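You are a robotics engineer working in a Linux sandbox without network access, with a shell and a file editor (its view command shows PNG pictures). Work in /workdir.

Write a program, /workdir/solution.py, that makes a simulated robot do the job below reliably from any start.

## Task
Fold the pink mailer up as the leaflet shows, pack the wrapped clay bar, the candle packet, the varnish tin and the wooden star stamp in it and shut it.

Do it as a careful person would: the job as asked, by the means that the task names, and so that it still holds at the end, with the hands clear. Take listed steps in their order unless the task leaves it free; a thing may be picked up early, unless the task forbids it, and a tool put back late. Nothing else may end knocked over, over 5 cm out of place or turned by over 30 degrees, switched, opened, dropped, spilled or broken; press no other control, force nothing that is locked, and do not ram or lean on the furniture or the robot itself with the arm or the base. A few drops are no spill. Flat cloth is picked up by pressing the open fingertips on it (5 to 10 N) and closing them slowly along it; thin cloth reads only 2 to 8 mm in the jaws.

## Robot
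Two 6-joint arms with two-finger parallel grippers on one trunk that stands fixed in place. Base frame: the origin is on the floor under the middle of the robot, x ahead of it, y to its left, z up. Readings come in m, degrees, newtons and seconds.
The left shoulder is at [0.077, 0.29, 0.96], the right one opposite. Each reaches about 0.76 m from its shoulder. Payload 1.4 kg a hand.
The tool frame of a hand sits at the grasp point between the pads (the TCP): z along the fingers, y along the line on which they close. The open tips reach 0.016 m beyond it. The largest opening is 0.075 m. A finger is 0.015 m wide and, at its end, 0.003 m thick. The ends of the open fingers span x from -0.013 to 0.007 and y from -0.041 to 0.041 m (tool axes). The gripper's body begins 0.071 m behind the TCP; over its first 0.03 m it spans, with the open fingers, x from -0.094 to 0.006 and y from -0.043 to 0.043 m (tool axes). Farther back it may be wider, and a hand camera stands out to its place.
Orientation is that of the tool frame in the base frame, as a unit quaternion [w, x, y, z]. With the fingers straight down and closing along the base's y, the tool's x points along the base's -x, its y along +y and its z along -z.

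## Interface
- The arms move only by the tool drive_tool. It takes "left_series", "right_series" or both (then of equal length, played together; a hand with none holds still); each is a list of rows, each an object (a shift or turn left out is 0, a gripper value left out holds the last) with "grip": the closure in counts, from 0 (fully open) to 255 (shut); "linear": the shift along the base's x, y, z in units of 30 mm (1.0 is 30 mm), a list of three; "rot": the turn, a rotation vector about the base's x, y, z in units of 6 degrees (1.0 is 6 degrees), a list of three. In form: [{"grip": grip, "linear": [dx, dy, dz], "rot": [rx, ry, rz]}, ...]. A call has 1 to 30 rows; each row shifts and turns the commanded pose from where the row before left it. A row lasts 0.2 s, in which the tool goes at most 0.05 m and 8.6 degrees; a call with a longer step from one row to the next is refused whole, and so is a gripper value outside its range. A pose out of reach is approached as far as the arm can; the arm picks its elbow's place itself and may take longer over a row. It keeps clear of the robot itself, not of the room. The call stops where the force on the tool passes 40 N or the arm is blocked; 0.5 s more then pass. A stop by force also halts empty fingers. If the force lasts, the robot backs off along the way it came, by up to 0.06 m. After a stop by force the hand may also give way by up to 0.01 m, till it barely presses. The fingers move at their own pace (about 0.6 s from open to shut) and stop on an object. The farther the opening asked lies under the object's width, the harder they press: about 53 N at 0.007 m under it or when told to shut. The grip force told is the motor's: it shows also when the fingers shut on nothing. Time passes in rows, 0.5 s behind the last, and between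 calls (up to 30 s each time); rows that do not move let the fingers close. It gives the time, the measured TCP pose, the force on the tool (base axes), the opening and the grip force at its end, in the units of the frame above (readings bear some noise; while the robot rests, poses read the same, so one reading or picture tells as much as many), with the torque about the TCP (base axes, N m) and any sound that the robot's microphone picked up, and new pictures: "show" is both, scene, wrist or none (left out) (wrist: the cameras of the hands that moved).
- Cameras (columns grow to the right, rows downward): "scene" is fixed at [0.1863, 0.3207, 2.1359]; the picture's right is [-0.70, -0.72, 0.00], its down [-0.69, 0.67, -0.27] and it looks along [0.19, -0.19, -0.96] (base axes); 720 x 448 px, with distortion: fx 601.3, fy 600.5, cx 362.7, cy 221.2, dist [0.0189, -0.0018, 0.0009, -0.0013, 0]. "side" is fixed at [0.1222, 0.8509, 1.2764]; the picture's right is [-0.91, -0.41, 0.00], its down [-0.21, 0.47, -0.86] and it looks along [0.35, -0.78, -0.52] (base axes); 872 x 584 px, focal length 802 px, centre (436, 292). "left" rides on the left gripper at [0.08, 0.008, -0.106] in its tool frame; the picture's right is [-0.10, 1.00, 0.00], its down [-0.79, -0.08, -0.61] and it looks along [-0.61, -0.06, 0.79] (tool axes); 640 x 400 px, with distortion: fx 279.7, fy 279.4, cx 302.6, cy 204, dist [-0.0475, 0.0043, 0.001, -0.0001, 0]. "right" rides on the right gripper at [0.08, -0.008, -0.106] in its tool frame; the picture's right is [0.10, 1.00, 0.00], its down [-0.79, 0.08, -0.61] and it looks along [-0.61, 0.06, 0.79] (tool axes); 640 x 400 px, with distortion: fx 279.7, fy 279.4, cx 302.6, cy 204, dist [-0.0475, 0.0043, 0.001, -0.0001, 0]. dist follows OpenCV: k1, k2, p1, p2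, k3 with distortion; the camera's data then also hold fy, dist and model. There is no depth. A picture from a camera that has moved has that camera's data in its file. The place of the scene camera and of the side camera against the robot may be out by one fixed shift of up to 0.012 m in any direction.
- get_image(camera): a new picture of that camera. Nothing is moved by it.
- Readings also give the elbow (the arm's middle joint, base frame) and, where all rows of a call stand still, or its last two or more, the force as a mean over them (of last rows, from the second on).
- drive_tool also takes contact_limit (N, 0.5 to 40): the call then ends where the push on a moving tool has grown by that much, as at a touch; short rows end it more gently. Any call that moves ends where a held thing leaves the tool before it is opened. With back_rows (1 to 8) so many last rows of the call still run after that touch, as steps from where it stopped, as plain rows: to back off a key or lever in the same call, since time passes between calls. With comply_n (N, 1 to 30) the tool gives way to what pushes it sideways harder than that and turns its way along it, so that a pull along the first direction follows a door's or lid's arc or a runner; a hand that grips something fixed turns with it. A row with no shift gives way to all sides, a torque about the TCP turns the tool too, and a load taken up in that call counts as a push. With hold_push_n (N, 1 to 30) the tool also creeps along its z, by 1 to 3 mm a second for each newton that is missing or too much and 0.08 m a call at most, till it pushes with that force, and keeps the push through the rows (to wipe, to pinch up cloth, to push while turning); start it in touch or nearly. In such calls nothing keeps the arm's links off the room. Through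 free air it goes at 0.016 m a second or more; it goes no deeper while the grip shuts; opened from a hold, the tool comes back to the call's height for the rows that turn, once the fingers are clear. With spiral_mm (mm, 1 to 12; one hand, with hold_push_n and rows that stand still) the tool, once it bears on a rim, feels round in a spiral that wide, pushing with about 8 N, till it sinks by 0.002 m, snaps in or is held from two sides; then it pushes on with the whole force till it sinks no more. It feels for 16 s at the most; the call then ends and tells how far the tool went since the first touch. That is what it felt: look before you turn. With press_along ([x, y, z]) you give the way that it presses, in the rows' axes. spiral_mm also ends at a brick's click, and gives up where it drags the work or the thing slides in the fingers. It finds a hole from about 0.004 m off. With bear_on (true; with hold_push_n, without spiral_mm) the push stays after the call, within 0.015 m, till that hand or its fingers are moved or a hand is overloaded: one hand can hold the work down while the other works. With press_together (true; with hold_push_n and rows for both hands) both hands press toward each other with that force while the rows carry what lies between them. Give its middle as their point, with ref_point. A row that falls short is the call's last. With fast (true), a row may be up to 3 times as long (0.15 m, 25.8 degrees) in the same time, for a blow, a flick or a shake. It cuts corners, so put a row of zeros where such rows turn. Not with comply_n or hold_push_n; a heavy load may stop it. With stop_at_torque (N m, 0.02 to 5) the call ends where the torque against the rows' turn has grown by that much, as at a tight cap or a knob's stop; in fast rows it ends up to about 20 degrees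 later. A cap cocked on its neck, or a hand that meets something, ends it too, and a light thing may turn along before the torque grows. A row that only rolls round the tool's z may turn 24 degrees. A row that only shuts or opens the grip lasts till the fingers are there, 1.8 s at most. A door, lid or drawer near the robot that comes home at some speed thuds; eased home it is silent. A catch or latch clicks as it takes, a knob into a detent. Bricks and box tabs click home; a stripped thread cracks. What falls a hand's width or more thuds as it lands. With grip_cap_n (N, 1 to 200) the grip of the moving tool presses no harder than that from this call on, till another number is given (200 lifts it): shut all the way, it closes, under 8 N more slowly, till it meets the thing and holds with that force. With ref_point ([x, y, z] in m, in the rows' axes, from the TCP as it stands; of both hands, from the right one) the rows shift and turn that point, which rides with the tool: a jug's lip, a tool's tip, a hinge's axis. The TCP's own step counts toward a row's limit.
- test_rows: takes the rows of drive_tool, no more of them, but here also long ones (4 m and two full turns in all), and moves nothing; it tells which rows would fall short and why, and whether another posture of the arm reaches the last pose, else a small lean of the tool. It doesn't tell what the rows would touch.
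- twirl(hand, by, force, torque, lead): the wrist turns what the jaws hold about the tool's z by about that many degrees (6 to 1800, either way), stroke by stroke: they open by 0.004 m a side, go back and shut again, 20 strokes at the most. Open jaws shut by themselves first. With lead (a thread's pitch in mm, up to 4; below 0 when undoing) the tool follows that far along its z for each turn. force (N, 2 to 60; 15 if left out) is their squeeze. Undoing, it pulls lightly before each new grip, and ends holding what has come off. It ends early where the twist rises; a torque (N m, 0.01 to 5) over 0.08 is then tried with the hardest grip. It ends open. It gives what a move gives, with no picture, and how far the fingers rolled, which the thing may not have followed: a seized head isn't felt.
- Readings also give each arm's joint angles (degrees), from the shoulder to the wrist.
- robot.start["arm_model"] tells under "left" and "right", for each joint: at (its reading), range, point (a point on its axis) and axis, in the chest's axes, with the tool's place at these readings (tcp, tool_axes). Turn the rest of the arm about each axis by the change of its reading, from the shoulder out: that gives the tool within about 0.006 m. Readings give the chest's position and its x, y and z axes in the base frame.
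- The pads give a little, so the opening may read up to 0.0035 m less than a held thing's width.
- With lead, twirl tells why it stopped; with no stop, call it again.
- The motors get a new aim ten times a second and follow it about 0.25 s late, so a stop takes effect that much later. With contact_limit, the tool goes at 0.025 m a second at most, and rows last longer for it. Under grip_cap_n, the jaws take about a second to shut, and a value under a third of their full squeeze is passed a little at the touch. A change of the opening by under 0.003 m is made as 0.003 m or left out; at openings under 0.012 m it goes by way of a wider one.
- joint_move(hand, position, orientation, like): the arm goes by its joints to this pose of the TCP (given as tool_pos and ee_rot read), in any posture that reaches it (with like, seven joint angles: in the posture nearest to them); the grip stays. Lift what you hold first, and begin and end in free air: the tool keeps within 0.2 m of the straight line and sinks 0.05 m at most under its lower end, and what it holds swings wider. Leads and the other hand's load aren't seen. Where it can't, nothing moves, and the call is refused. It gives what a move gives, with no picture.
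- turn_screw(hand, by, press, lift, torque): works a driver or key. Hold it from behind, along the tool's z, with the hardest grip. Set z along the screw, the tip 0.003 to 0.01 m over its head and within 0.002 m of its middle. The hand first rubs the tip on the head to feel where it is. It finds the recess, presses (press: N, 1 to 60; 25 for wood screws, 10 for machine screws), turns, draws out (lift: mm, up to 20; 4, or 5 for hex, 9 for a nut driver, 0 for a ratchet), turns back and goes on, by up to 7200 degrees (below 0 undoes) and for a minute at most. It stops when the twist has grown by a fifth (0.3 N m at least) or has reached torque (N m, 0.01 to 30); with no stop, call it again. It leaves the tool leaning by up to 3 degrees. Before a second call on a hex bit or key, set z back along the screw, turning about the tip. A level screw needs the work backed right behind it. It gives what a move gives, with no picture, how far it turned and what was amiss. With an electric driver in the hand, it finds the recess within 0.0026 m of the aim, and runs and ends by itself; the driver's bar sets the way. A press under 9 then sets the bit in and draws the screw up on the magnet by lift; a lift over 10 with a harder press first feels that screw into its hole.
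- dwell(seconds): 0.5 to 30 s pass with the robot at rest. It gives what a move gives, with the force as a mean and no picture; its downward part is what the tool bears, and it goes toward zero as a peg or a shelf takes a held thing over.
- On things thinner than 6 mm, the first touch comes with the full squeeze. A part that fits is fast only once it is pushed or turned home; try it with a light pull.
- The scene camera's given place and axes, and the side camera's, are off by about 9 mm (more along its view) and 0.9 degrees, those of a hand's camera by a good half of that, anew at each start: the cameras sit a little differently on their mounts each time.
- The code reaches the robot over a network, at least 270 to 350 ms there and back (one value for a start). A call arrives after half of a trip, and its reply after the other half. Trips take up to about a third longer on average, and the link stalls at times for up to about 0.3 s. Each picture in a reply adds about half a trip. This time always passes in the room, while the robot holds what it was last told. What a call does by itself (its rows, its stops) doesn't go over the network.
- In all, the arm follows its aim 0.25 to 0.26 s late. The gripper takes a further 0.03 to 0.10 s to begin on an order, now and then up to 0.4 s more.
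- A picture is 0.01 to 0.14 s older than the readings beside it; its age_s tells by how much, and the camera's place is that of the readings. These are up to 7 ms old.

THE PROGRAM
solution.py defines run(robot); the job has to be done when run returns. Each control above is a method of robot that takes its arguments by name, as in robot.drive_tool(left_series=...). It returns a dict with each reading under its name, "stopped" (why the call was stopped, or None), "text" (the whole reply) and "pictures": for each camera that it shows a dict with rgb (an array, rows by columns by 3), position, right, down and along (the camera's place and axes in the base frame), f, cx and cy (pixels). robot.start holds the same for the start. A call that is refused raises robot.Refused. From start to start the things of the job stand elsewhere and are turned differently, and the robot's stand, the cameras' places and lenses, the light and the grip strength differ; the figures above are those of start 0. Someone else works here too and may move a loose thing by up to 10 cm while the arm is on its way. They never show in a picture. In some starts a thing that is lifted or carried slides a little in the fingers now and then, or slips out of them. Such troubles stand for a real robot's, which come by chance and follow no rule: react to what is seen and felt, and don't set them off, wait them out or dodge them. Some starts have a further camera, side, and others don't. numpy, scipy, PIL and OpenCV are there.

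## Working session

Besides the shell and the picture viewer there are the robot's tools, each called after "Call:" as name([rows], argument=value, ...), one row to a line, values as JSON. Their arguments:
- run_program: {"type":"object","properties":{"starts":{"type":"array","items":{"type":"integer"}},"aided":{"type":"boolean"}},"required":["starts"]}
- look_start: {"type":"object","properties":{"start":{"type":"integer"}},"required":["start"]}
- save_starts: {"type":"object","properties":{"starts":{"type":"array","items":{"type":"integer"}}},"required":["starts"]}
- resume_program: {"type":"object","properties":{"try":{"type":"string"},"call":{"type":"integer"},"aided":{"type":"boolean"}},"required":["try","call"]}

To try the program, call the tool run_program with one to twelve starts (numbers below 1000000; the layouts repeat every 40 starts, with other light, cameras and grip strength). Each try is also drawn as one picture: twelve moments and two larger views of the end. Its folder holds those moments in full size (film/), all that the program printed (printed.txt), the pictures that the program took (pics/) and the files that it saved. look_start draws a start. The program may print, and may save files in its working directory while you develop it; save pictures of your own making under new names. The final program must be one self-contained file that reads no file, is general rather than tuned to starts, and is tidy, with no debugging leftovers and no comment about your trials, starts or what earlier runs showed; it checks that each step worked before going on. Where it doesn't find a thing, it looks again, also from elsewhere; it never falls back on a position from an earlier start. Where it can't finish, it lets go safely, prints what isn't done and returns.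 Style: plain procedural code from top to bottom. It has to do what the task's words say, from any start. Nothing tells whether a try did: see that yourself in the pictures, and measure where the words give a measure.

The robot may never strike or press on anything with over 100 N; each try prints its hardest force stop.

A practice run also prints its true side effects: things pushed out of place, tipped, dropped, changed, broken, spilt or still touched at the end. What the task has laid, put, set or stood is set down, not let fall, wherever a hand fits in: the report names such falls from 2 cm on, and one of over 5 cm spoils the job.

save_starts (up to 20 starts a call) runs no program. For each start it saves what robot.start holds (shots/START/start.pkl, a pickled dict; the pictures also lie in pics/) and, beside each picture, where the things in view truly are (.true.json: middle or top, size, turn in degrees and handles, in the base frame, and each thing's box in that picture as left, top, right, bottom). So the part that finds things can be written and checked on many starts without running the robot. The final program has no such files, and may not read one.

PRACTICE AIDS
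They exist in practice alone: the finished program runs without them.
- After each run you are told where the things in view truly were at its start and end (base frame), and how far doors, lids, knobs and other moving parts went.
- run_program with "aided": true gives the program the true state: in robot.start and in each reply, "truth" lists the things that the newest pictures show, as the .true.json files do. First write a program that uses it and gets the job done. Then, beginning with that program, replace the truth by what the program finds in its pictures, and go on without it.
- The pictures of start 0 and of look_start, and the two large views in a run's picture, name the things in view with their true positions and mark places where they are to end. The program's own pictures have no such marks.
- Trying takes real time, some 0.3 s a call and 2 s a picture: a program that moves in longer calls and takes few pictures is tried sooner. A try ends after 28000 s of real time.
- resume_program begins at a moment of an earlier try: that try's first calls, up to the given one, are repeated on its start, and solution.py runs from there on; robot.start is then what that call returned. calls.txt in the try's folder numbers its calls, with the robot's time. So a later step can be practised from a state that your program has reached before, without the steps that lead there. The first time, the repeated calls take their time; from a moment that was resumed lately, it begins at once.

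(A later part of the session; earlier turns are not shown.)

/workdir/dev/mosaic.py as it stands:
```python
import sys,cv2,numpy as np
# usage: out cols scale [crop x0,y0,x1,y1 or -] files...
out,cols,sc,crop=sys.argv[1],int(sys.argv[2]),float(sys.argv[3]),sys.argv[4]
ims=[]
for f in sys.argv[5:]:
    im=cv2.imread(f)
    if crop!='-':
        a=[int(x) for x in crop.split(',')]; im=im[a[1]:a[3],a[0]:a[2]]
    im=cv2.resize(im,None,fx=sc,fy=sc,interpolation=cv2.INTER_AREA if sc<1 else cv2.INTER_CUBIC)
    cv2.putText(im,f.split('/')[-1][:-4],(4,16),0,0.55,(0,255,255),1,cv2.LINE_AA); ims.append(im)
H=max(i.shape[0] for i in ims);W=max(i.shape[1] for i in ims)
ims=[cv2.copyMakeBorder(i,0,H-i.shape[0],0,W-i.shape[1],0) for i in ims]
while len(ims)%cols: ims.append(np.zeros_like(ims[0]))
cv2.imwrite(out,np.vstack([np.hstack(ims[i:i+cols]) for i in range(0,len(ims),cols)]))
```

```bash
cd /workdir; cat runs/068*/out.txt | sed -E 's/ R\[[^]]*\]//g; s/ +/ /g; s/ (RT|RI|RO|RFE|RBE|LFE|LBE|LT|LI|LO|F|B)=[0-9]+//g' | cut -c1-260; python3 dev/mosaic.py tmp/m.png 4 0.8 200,60,650,440 $(ls runs/068_start13/k*_side.png | sed -n '1p;3p') $(ls runs/068_start13/w*_side.png | sed -n '3p;6p;7p;10p;13p;14p')
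```

```text
[364] astride |l [-42.5 129.7 164.8] e[-2.4 -2.3 -2.1] F[ 1 1 -2] w75 | M[446. 8. -85.] z1 t0 TK=1 LID=-40
[366] pinch |l [-39.5 134.1 170.9] e[0.5 2.1 3.9] F[ 1 1 -3] w2 | M[454. 8. -85.] z3 t2 TK=51 LID=-40
[368] erect |l [-42.9 59.7 193. ] e[-2.9 20.3 4.3] F[ 0 -3 -6] w2 | M[426. 6. -83.] z1 t0 TK=30 LID=-19
 box erect [446.1 -3.2 -86.7] err [20.1 1.4 -2. ]
[374] wing |r [118.5 52.2 115.3] e[ 2.5 -1.8 -5.3] F[-2 -1 0] w50 |l [-40.9 79.9 193.4] e[-2.7 19.1 4.7] F[ 0 -2 -6] w2 | M[424. 8. -83.] z1 t0 RW=9 TK=30 LID=-20
[377] wing |r [103.4 49.5 115.9] e[-0.6 -1.5 -4.2] F[-2 0 0] w70 |l [-41. 80. 193.1] e[-2.8 19.1 4.4] F[ 0 -2 -6] w2 | M[424. 8. -83.] z1 t0 RW=4 TK=30 LID=-19
[380] wing |r [ 79.7 52.9 121.4] e[-4.3 4.8 1.7] F[-2 0 0] w70 |l [-40.8 78.7 192.7] e[-2.6 17.9 4. ] F[ 0 -2 -6] w2 | M[423. 8. -84.] z1 t0 RW=2 TK=30 LID=-19
[383] wing |r [ 71.3 56.4 123.4] e[ 1.2 10.3 4. ] F[-5 1 -3] w60 |l [-40.6 77.8 193.2] e[-2.4 16.9 4.5] F[ 0 -2 -6] w2 | M[422. 9. -85.] z1 t0 RW=1 TK=29 LID=-19
[386] wing |r [ 70.7 63.5 124.2] e[12.7 24.3 5.7] F[-8 -1 -5] w36 |l [-40.6 75.2 193.2] e[-2.4 14.3 4.5] F[ 1 -1 -7] w2 | M[417. 10. -86.] z1 t0 RW=1 TK=29 LID=-19
[389] crimp |r [ 72.1 65.6 127.1] e[14.1 19.5 7.7] F[-5 -1 -5] w2 | M[441. 12. -86.] z17 t16 TK=-4 LID=27
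[392] free |r [192. 49.3 118.2] e[-0. 2.2 -1.4] F[ 1 -1 0] w56 | M[441. 9. -86.] z16 t14 TK=4 RW=2 LID=20
 box wing [426.1 -4.6 -84.7] err [-15.1 -2.6 3. ]
== checkpoint right call 393 clock 718
 box left go [441.2 -2.1 -87.7] err [ 3. -0.1 0. ]
[400] astride |r [ 40. 35.8 182.6] e[ 0. -3.6 -6.6] F[-1 1 -2] w75 | M[438. 9. -86.] z1 t0 TK=11 RW=2
[402] pinch |r [ 38.8 40.6 184.2] e[-1.2 1.4 -5. ] F[ 0 0 -1] w2 | M[437. 10. -86.] z1 t0 TK=4 RW=1 LID=6
[408] wing |l [-117. 59.2 123.3] e[-1. 5.2 2.7] F[ 2 -2 -2] w50 |r [ 41.1 35.3 181.4] e[ 1.1 -4.1 -7.3] F[ 0 1 -5] w2 | M[435. 9. -85.] z1 t0 LW=18 TK=-4 RW=1 LID=9
[411] wing |l [-110.1 56.1 122.7] e[-6. 5.1 2.5] F[ 5 0 -3] w70 |r [ 41.2 34.3 180.9] e[ 1.1 -5.1 -7.8] F[ 0 1 -5] w2 | M[435. 9. -85.] z1 t0 LW=43 TK=-4 RW=1 LID=9
[414] wing |l [-80.8 44.5 121.4] e[ 3.2 -3.6 1.7] F[ 3 1 -1] w70 |r [ 41.1 35.5 182. ] e[ 1.1 -3.9 -6.7] F[ 0 1 -5] w2 | M[435. 9. -85.] z2 t0 LW=102 TK=-3 RW=1 LID=8
[417] wing |l [-64.7 46.1 126.2] e[5.3 0. 6.8] F[ 3 2 -2] w60 |r [ 41. 38. 181.8] e[ 1. -1.4 -6.9] F[ 0 0 -5] w2 | M[436. 9. -86.] z2 t0 LW=131 TK=-1 LID=7 RW=1
[420] wing |l [-53.4 35.5 122.3] e[ 4.6 -3.7 3.9] F[ 3 1 -2] w36 |r [ 41.1 40.8 182.7] e[ 1.1 1.4 -6.1] F[ 0 0 -5] w2 | M[437. 10. -86.] z1 t0 LW=140 LID=6 RW=1
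[423] crimp |l [-55.7 43.4 122.4] e[ 2.3 -2.7 3. ] F[-1 0 -1] w6 | M[436. 9. -86.] z2 t0 LW=172 TK=-1 LID=7 RW=1
[426] free |l [-192.1 48. 117.9] e[-0.1 0.9 -1.7] F[-1 -1 3] w56 | M[436. 9. -86.] z1 t0 TK=-1 RW=1 LID=7 LW=96
 box wing [438.2 -2. -87.7] err [ 2. -0.1 0. ]
== checkpoint wings call 427 clock 758
```

View /workdir/tmp/m.png

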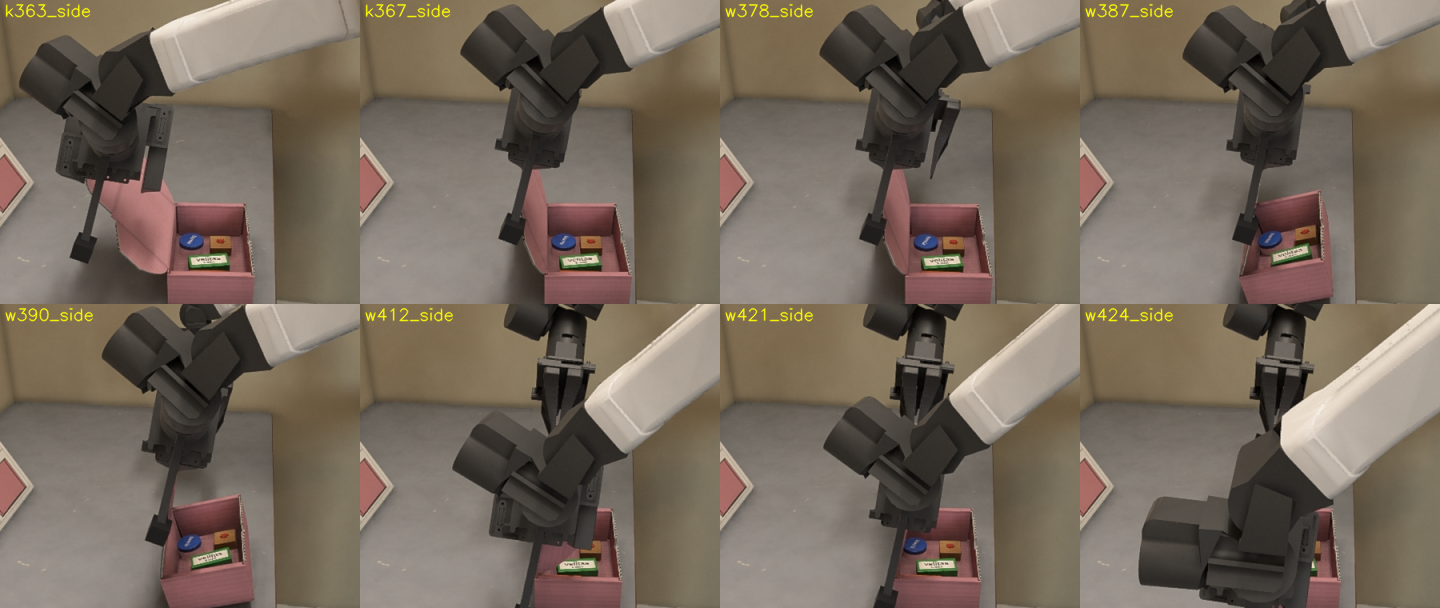

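```bash
cd /workdir; wc -l src/*.py dev/*.py
```

```text
   331 src/a_core.py
    29 src/a_shape.py
   228 src/b_see.py
    72 src/c_survey.py
   389 src/d_fold.py
    58 src/e_lid.py
     6 dev/build.py
    45 dev/dry.py
    13 dev/e1.py
     9 dev/e2.py
    13 dev/e3.py
    30 dev/e_pack.py
    79 dev/hooks.py
   139 dev/lib.py
    14 dev/mosaic.py
    11 dev/off.py
     7 dev/scan.py
  1107 dev/sol.py
    13 dev/t1.py
     5 dev/t10.py
    24 dev/t11.py
    16 dev/t12.py
    10 dev/t13.py
    16 dev/t14.py
    11 dev/t15.py
     9 dev/t2.py
    36 dev/t3.py
    23 dev/t4.py
    11 dev/t5.py
    22 dev/t6.py
     8 dev/t7.py
     9 dev/t8.py
    14 dev/t9.py
    74 dev/vis.py
  2881 total
```

```bash
cd /workdir; cat src/a_core.py src/a_shape.py
```

```text
"""Fold the pink mailer, pack the four things in it and shut it.

Lengths are in millimetres and angles in degrees throughout. The mailer's own frame has its
origin on the table under the middle of its floor, x to its right wall and y to its lid.
"""
import re

import cv2
import numpy as np

HANDS = ("left", "right")
TABLE = 740.0
CARD = 3.0
UP = np.array([0.0, 0.0, 1.0])
S = {}


class GiveUp(Exception):
    """The job cannot go on; the text says what is not done."""


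# ---------------------------------------------------------------- rotations

def turn(vector):
    return cv2.Rodrigues(np.radians(np.asarray(vector, float)))[0]


def turn_of(matrix):
    return np.degrees(cv2.Rodrigues(np.ascontiguousarray(matrix))[0].ravel())


def about_z(angle):
    return turn([0, 0, angle])


def wrap(angle):
    return (angle + 180) % 360 - 180


def unit(v):
    return np.asarray(v, float) / np.linalg.norm(v)


def square_up(matrix):
    u, _, v = np.linalg.svd(matrix)
    return u @ v


def from_quaternion(q):
    sine = np.linalg.norm(q[1:])
    return turn(np.array(q[1:]) / max(sine, 1e-9) * 2 * np.degrees(np.arctan2(sine, q[0])))


def to_quaternion(matrix):
    v = np.radians(turn_of(matrix))
    angle = max(np.linalg.norm(v), 1e-9)
    return [float(np.cos(angle / 2))] + [float(x) for x in v / angle * np.sin(angle / 2)]


def attitude(heading, pitch=0.0, roll=0.0):
    """Fingers down, heels to the heading; pitch swings the tips there, roll swings them to its left."""
    return about_z(heading) @ turn([roll, 0, 0]) @ turn([0, -pitch, 0]) @ np.diag([-1.0, 1.0, -1.0])


# ---------------------------------------------------------------- the arms

JOINTS = [0, 1, 3, 4, 5, 6]
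STIFFNESS = np.array([80.0, 80.0, 80.0, 10.0, 10.0, 10.0])       # N m per radian
DEAD_BAND = np.array([0.25, 1.3, 0.9, 0.9, 0.75, 0.55])          # lag that friction causes
SAG = np.array([0.0, 0.07, 0.1, 0.6, 0.6, 0.0])                  # degrees per N m of weight
LINK_MASS = np.array([1.47, 0.98, 0.47, 0.4, 0.6])
TIP = np.array([0.0, 0.0, 16.0])
OPEN = 75.0
# Calibration: joint offsets, turn and shift of the base, turn and shift of the hand's camera.
CAL_SPREAD = np.array([1.2, 1.2, 0.8, 2.8, 1.2, 4.0, 0.5, 0.8, 1.0, 7, 5, 2, 0.35, 0.35, 0.35, 5, 5, 5])


def read_joints(hand):
    """The joint angles, refined with the finer reading of the tool's pose."""
    reply = S["reply"]
    place = np.array(reply[hand + "_tool_pos"]) * 1000
    q = np.array(reply[hand + "_joint angles"])[JOINTS]
    finer = solve(S[hand], place, from_quaternion(reply[hand + "_ee_rot"]), q)[0]
    return q + np.clip(finer - q, -0.05, 0.05)


def set_up_arms(robot):
    S.clear()
    S.update(robot=robot, reply=robot.start)
    chest = np.array(robot.start["chest position"]) * 1000
    for hand in HANDS:
        model = robot.start["arm_model"][hand]
        axis = np.array(model["axis"])[JOINTS]
        S[hand] = arm = dict(
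            at=np.array(model["at"])[JOINTS], limits=np.array(model["range"])[JOINTS],
            point=np.array(model["point"])[JOINTS] * 1000 + chest,
            axis=axis / np.linalg.norm(axis, axis=1)[:, None],
            tcp=np.array(model["tcp"]) * 1000 + chest, axes=square_up(np.array(model["tool_axes"]).T),
            cal=np.zeros(18), dead=DEAD_BAND.copy(), bias=np.zeros(6), drag=np.zeros(6),
            push=np.zeros(6), width=OPEN, lags=[])
        arm["q"] = read_joints(hand)
        arm["sent"] = chain(arm, arm["q"])[:2]
        lens = robot.start["pictures"][hand]
        place, axes = arm["sent"]
        arm["mount"] = (axes.T @ (np.array(lens["position"]) * 1000 - place),
                        axes.T @ square_up(np.c_[lens["right"], lens["down"], lens["along"]]))


def chain(arm, q):
    """Place and axes of the TCP by the arm's model, and a point on each joint with its axis."""
    axes, shift = np.eye(3), np.zeros(3)
    points, lines = np.empty((6, 3)), np.empty((6, 3))
    for i in range(6):
        points[i], lines[i] = axes @ arm["point"][i] + shift, axes @ arm["axis"][i]
        axes = axes @ turn(arm["axis"][i] * (q[i] - arm["at"][i]))
        shift = points[i] - axes @ arm["point"][i]
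    return axes @ arm["tcp"] + shift, axes @ arm["axes"], points, lines


def solve(arm, place, axes, q):
    """Joint angles near q that put the model's TCP there, and by how much they miss."""
    q = np.array(q, float)
    for _ in range(40):
        p, a, points, lines = chain(arm, q)
        miss = np.r_[place - p, np.radians(turn_of(axes @ a.T)) * 200]
        if np.linalg.norm(miss) < 0.01:
            break
        jacobian = np.vstack([np.cross(lines, p - points).T, lines.T * 200])
        step = jacobian.T @ np.linalg.solve(jacobian @ jacobian.T + 4 * np.eye(6), miss)
        q += np.degrees(step * min(1, 0.3 / np.abs(step).max()))
    return q, np.linalg.norm(miss)


def sag(arm, q):
    _, axes, p, lines = chain(arm, q)
    centres = np.array([(p[1] + p[2]) / 2, (p[2] + p[3]) / 2, (p[3] + p[4]) / 2, p[4], p[5] + 20 * axes[:, 2]])
    torque = np.zeros(6)
    for j in range(1, 5):
        lever = LINK_MASS[j - 1:] @ (centres[j - 1:] - p[j]) / 1000
        torque[j] = 9.81 * (lever[0] * lines[j, 1] - lever[1] * lines[j, 0])
    return SAG * torque


BASE_PIVOT = np.array([430.0, 0.0, TABLE])


def true_pose(arm, q, cal=None):
    """Where the fingertips truly are at these readings, and the tool's axes."""
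    cal = arm["cal"] if cal is None else cal
    place, axes = chain(arm, q + cal[:6] + sag(arm, q))[:2]
    base = turn(cal[6:9])
    return base @ (place + axes @ TIP - BASE_PIVOT) + BASE_PIVOT + cal[9:12], base @ axes


def camera_pose(arm, q, cal=None):
    cal = arm["cal"] if cal is None else cal
    tip, axes = true_pose(arm, q, cal)
    return tip + axes @ (arm["mount"][0] + cal[15:18] - TIP), axes @ turn(cal[12:15]) @ arm["mount"][1]


def joints_for(arm, tip, axes, near=None):
    """The readings at which the fingertips are truly there, and the room left to the joints' ends."""
    cal = arm["cal"]
    base = turn(cal[6:9])
    axes = base.T @ axes
    place = base.T @ (tip - BASE_PIVOT - cal[9:12]) + BASE_PIVOT - axes @ TIP
    if near is None:
        wrist = place - axes @ [44.0, 0.0, 166.0] - arm["point"][0]
        bearing = np.degrees(np.arctan2(wrist[1], wrist[0]))
        heel = np.degrees(np.arctan2(-axes[1, 0], -axes[0, 0]))
        near = np.array([bearing * arm["axis"][0, 2], 45.0, 95.0, 30.0, 90.0, 0.0])
        near[5] = -wrap(heel - bearing) * arm["axis"][0, 2]
    q, miss = solve(arm, place, axes, near)
    q = q - cal[:6] - sag(arm, q - cal[:6])
    room = np.minimum(q - arm["limits"][:, 0], arm["limits"][:, 1] - q)
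    room[2] -= 12
    return q, room.min() if miss < 0.1 else -90.0


def tip_now(hand):
    return true_pose(S[hand], read_joints(hand))


def tip_meant(hand):
    return true_pose(S[hand], S[hand]["q"])


# ---------------------------------------------------------------- moving

def to(tip=None, axes=None, width=None, push=(0, 0, 0), free=False, step=None):
    """A waypoint: place of the fingertips, tool axes, opening, and the force that the tips are to exert
    (with the torque about them, where there are six numbers).

    A free waypoint is approached by the joints rather than along a line; step is its own pace."""
    return dict(tip=tip, axes=axes, width=width, push=np.r_[push, np.zeros(6 - len(push))], free=free, step=step)


def yield_of(arm, q, push):
    """How far the joints give under a force at the fingertips."""
    place, axes, points, lines = chain(arm, q)
    return np.degrees((np.cross(lines, place + axes @ TIP - points) @ push[:3] + lines @ push[3:]) / 1000 / STIFFNESS)


def plan_leg(arm, start, goal, count):
    """The rows of one leg: joint angles, force and opening for each."""
    q, push, width = start
    tip, axes = true_pose(arm, q)
    end_tip = tip if goal["tip"] is None else np.asarray(goal["tip"], float)
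    end_axes = axes if goal["axes"] is None else goal["axes"]
    width = width if goal["width"] is None else goal["width"]
    swing = turn_of(end_axes @ axes.T)
    end_q, room = joints_for(arm, end_tip, end_axes, None if goal["free"] else q)
    rows = []
    for k in np.arange(1, count + 1) / count:
        if goal["free"]:
            now = q + (end_q - q) * k
        else:
            now, left = joints_for(arm, tip + (end_tip - tip) * k, turn(swing * k) @ axes, rows[-1][0] if rows else q)
            room = min(room, left)
        rows.append((now, push + (goal["push"] - push) * k, width))
    if room < 0:
        raise GiveUp("a pose that the job needs is out of reach")
    return rows


def leg_length(arm, start, goal, step, swing):
    poses = [true_pose(arm, start[0])] + [true_pose(arm, row[0]) for row in plan_leg(arm, start, goal, 3)]
    far = max(np.linalg.norm(b[0] - a[0]) for a, b in zip(poses, poses[1:])) * 3
    wide = max(np.linalg.norm(turn_of(b[1] @ a[1].T)) for a, b in zip(poses, poses[1:])) * 3
    firm = np.linalg.norm((goal["push"] - start[1])[:3]) / 4
    return int(np.ceil(max(far / (goal["step"] or step), wide / swing, firm, 1) - 1e-6))


def move(left=None, right=None, step=30.0, swing=7.0, rest=0, show=None, **options):
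    """Take one or both hands through their waypoints together; step and swing are the pace of a row."""
    ways = {hand: way if isinstance(way, list) else [way]
            for hand, way in zip(HANDS, (left, right)) if way is not None}
    plans = {hand: [(S[hand]["q"], S[hand]["push"], S[hand]["width"])] for hand in ways}
    for leg in range(max(map(len, ways.values()))):
        goals = {hand: way[leg] if leg < len(way) else to(push=way[-1]["push"]) for hand, way in ways.items()}
        count = max(leg_length(S[hand], plans[hand][-1], goals[hand], step, swing) for hand in ways)
        for hand in ways:
            plans[hand] += plan_leg(S[hand], plans[hand][-1], goals[hand], count)
    aims = {hand: [aim_for(S[hand], *row) for row in plan[1:] + plan[-1:] * rest] for hand, plan in plans.items()}
    return send(aims, show, **options)


def aim_for(arm, q, push, width):
    """The pose to command so that the soft joints come to q against friction and the force."""
    arm["drag"] = np.clip(arm["drag"] + (q - arm["q"]) / 0.15, -1, 1)
    arm.update(q=q, push=push, width=width)
    aim = q + arm["drag"] * arm["dead"] + arm["bias"] + yield_of(arm, q, push)
    arm["aim"] = np.clip(aim, arm["limits"][:, 0] + 0.5, arm["limits"][:, 1] - 0.5)
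    return chain(arm, arm["aim"])[:2] + (width,)


def send(aims, show=None, **options):
    """Command the poses in turn; False where the move was cut short."""
    series, leads_to = {hand: [] for hand in aims}, []
    for k, poses in enumerate(zip(*aims.values())):
        steps = [(place - S[hand]["sent"][0], turn_of(axes @ S[hand]["sent"][1].T))
                 for hand, (place, axes, _) in zip(aims, poses)]
        parts = int(max(max(np.linalg.norm(d) / 49.5, np.linalg.norm(r) / 8.5) for d, r in steps)) + 1
        leads_to += [k] * parts
        for hand, (place, axes, width), (d, r) in zip(aims, poses, steps):
            series[hand] += [dict(linear=(d / parts / 30).tolist(), rot=(r / parts / 6).tolist(),
                                  grip=int(round(255 * (1 - width / OPEN))))] * parts
            S[hand]["sent"] = (place, axes)
    for first in range(0, len(leads_to), 30):
        extra = dict(show=show) if show and first + 30 >= len(leads_to) else {}
        reply = call("drive_tool", **{hand + "_series": rows[first:first + 30] for hand, rows in series.items()}, **extra, **options)
        lost = re.search(r"row (\d+).*left the tool", reply["text"])
        if lost:
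            last = {hand: S[hand]["sent"] + (S[hand]["width"],) for hand in HANDS}
            for hand in HANDS:
                S[hand]["sent"] = chain(S[hand], read_joints(hand))[:2]
            reached = leads_to[min(first + int(lost[1]), len(leads_to) - 1)]
            return (all(send({hand: [last[hand]] * 2}) for hand in HANDS if hand not in aims)
                    and send({hand: poses[reached:] for hand, poses in aims.items()}, show, **options))
        if reply["stopped"] or "out of reach" in reply["text"]:
            for hand in HANDS:
                take_stock(hand)
            return False
    return True


def call(name, **arguments):
    reply = getattr(S["robot"], name)(**arguments)
    if "clock" in reply:
        S["reply"] = reply
    return reply


def take_stock(hand):
    """After a move that was cut short, go on from where the arm is."""
    arm = S[hand]
    arm.update(q=read_joints(hand), push=np.zeros(6), drag=np.zeros(6))
    arm["sent"] = chain(arm, arm["q"])[:2]


def anchor(hand):
    """Set the commanded pose outright, in free air, so that the rows count from a known place."""
    arm = S[hand]
    place, axes = chain(arm, arm["q"])[:2]
    like = np.insert(arm["q"], 2, 0.0).tolist()
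    call("joint_move", hand=hand, position=(place / 1000).tolist(), orientation=to_quaternion(axes), like=like)
    arm.update(sent=(place, axes), aim=arm["q"].copy(), drag=np.zeros(6))


def learn_friction(hand):
    """Refit each joint's lag from the moves that ended in free air."""
    arm = S[hand]
    arm["lags"].append((arm["drag"].copy(), arm["aim"] - read_joints(hand)))
    drag, lag = (np.array(x) for x in zip(*arm["lags"][-24:]))
    for j in range(6):
        sure = np.abs(drag[:, j]) > 0.99
        rows = np.vstack([np.c_[drag[sure, j], np.ones(sure.sum())], np.eye(2)])
        arm["dead"][j], arm["bias"][j] = np.linalg.lstsq(rows, np.r_[lag[sure, j], DEAD_BAND[j], 0], rcond=None)[0]


def give_of(arm, q):
    """How far the fingertips give way for each newton, as a matrix."""
    place, axes, points, lines = chain(arm, q)
    levers = np.cross(lines, place + axes @ TIP - points)
    return levers.T @ (levers / STIFFNESS[:, None]) / 1000


def force_short(hand):
    """The further force that would bring the fingertips to where they are meant to be."""
    arm = S[hand]
    return np.linalg.solve(give_of(arm, arm["q"]) + 1.5 * np.eye(3), tip_meant(hand)[0] - tip_now(hand)[0])


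# ---------------------------------------------------------------- the room that an arm takes up

def beads(start, end, first, last, count):
    """A row of balls, each as place and radius."""
    return np.linspace([*start, first], [*end, last], count)


# In the tool's axes, from the fingertips: the gripper with its camera, and one finger at the middle.
GRIPPER = np.vstack([beads((-44, 0, -182), (-44, 0, -120), 32, 32, 3), beads((-5, 0, -150), (80, 0, -126), 9, 18, 4)]
                    + [beads((x, -30, -102), (x, 30, -102), 17, 17, 3) for x in (-80, -44, -8)])
FINGER = np.vstack([beads((0, 2, -5), (-4, 10, -72), 5, 12, 6), beads((-22, 4, -30), (-84, 9, -76), 6, 11, 5)])


def balls(arm, q, width, cal=None):
    """The arm as balls: upper arm, forearm, wrist, gripper and fingers."""
    place, axes, p, lines = chain(arm, q)
    forearm = unit(p[3] - p[2])
    bend = p[2] + 72 * turn(-42 * lines[2]) @ forearm
    out = np.sign(lines[4] @ (p[4] - p[5])) * lines[4]
    hand = np.vstack([GRIPPER, FINGER + [0, width / 2, 0, 0], FINGER * [1, -1, 1, 1] - [0, width / 2, 0, 0]])
    hand[:, :3] = place + (hand[:, :3] + TIP) @ axes.T
    return np.vstack([beads(p[1], p[2], 42, 42, 6), beads(bend, p[3], 40, 34, 7),
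                      beads(p[3], p[4] - 40 * out, 34, 34, 3), beads(p[4] + 10 * out, p[4] + 28 * out, 36, 36, 2), hand])


def gap_between(a, b):
    return np.linalg.norm(a[:, None, :3] - b[None, :, :3], axis=2) - a[:, None, 3] - b[None, :, 3]
```

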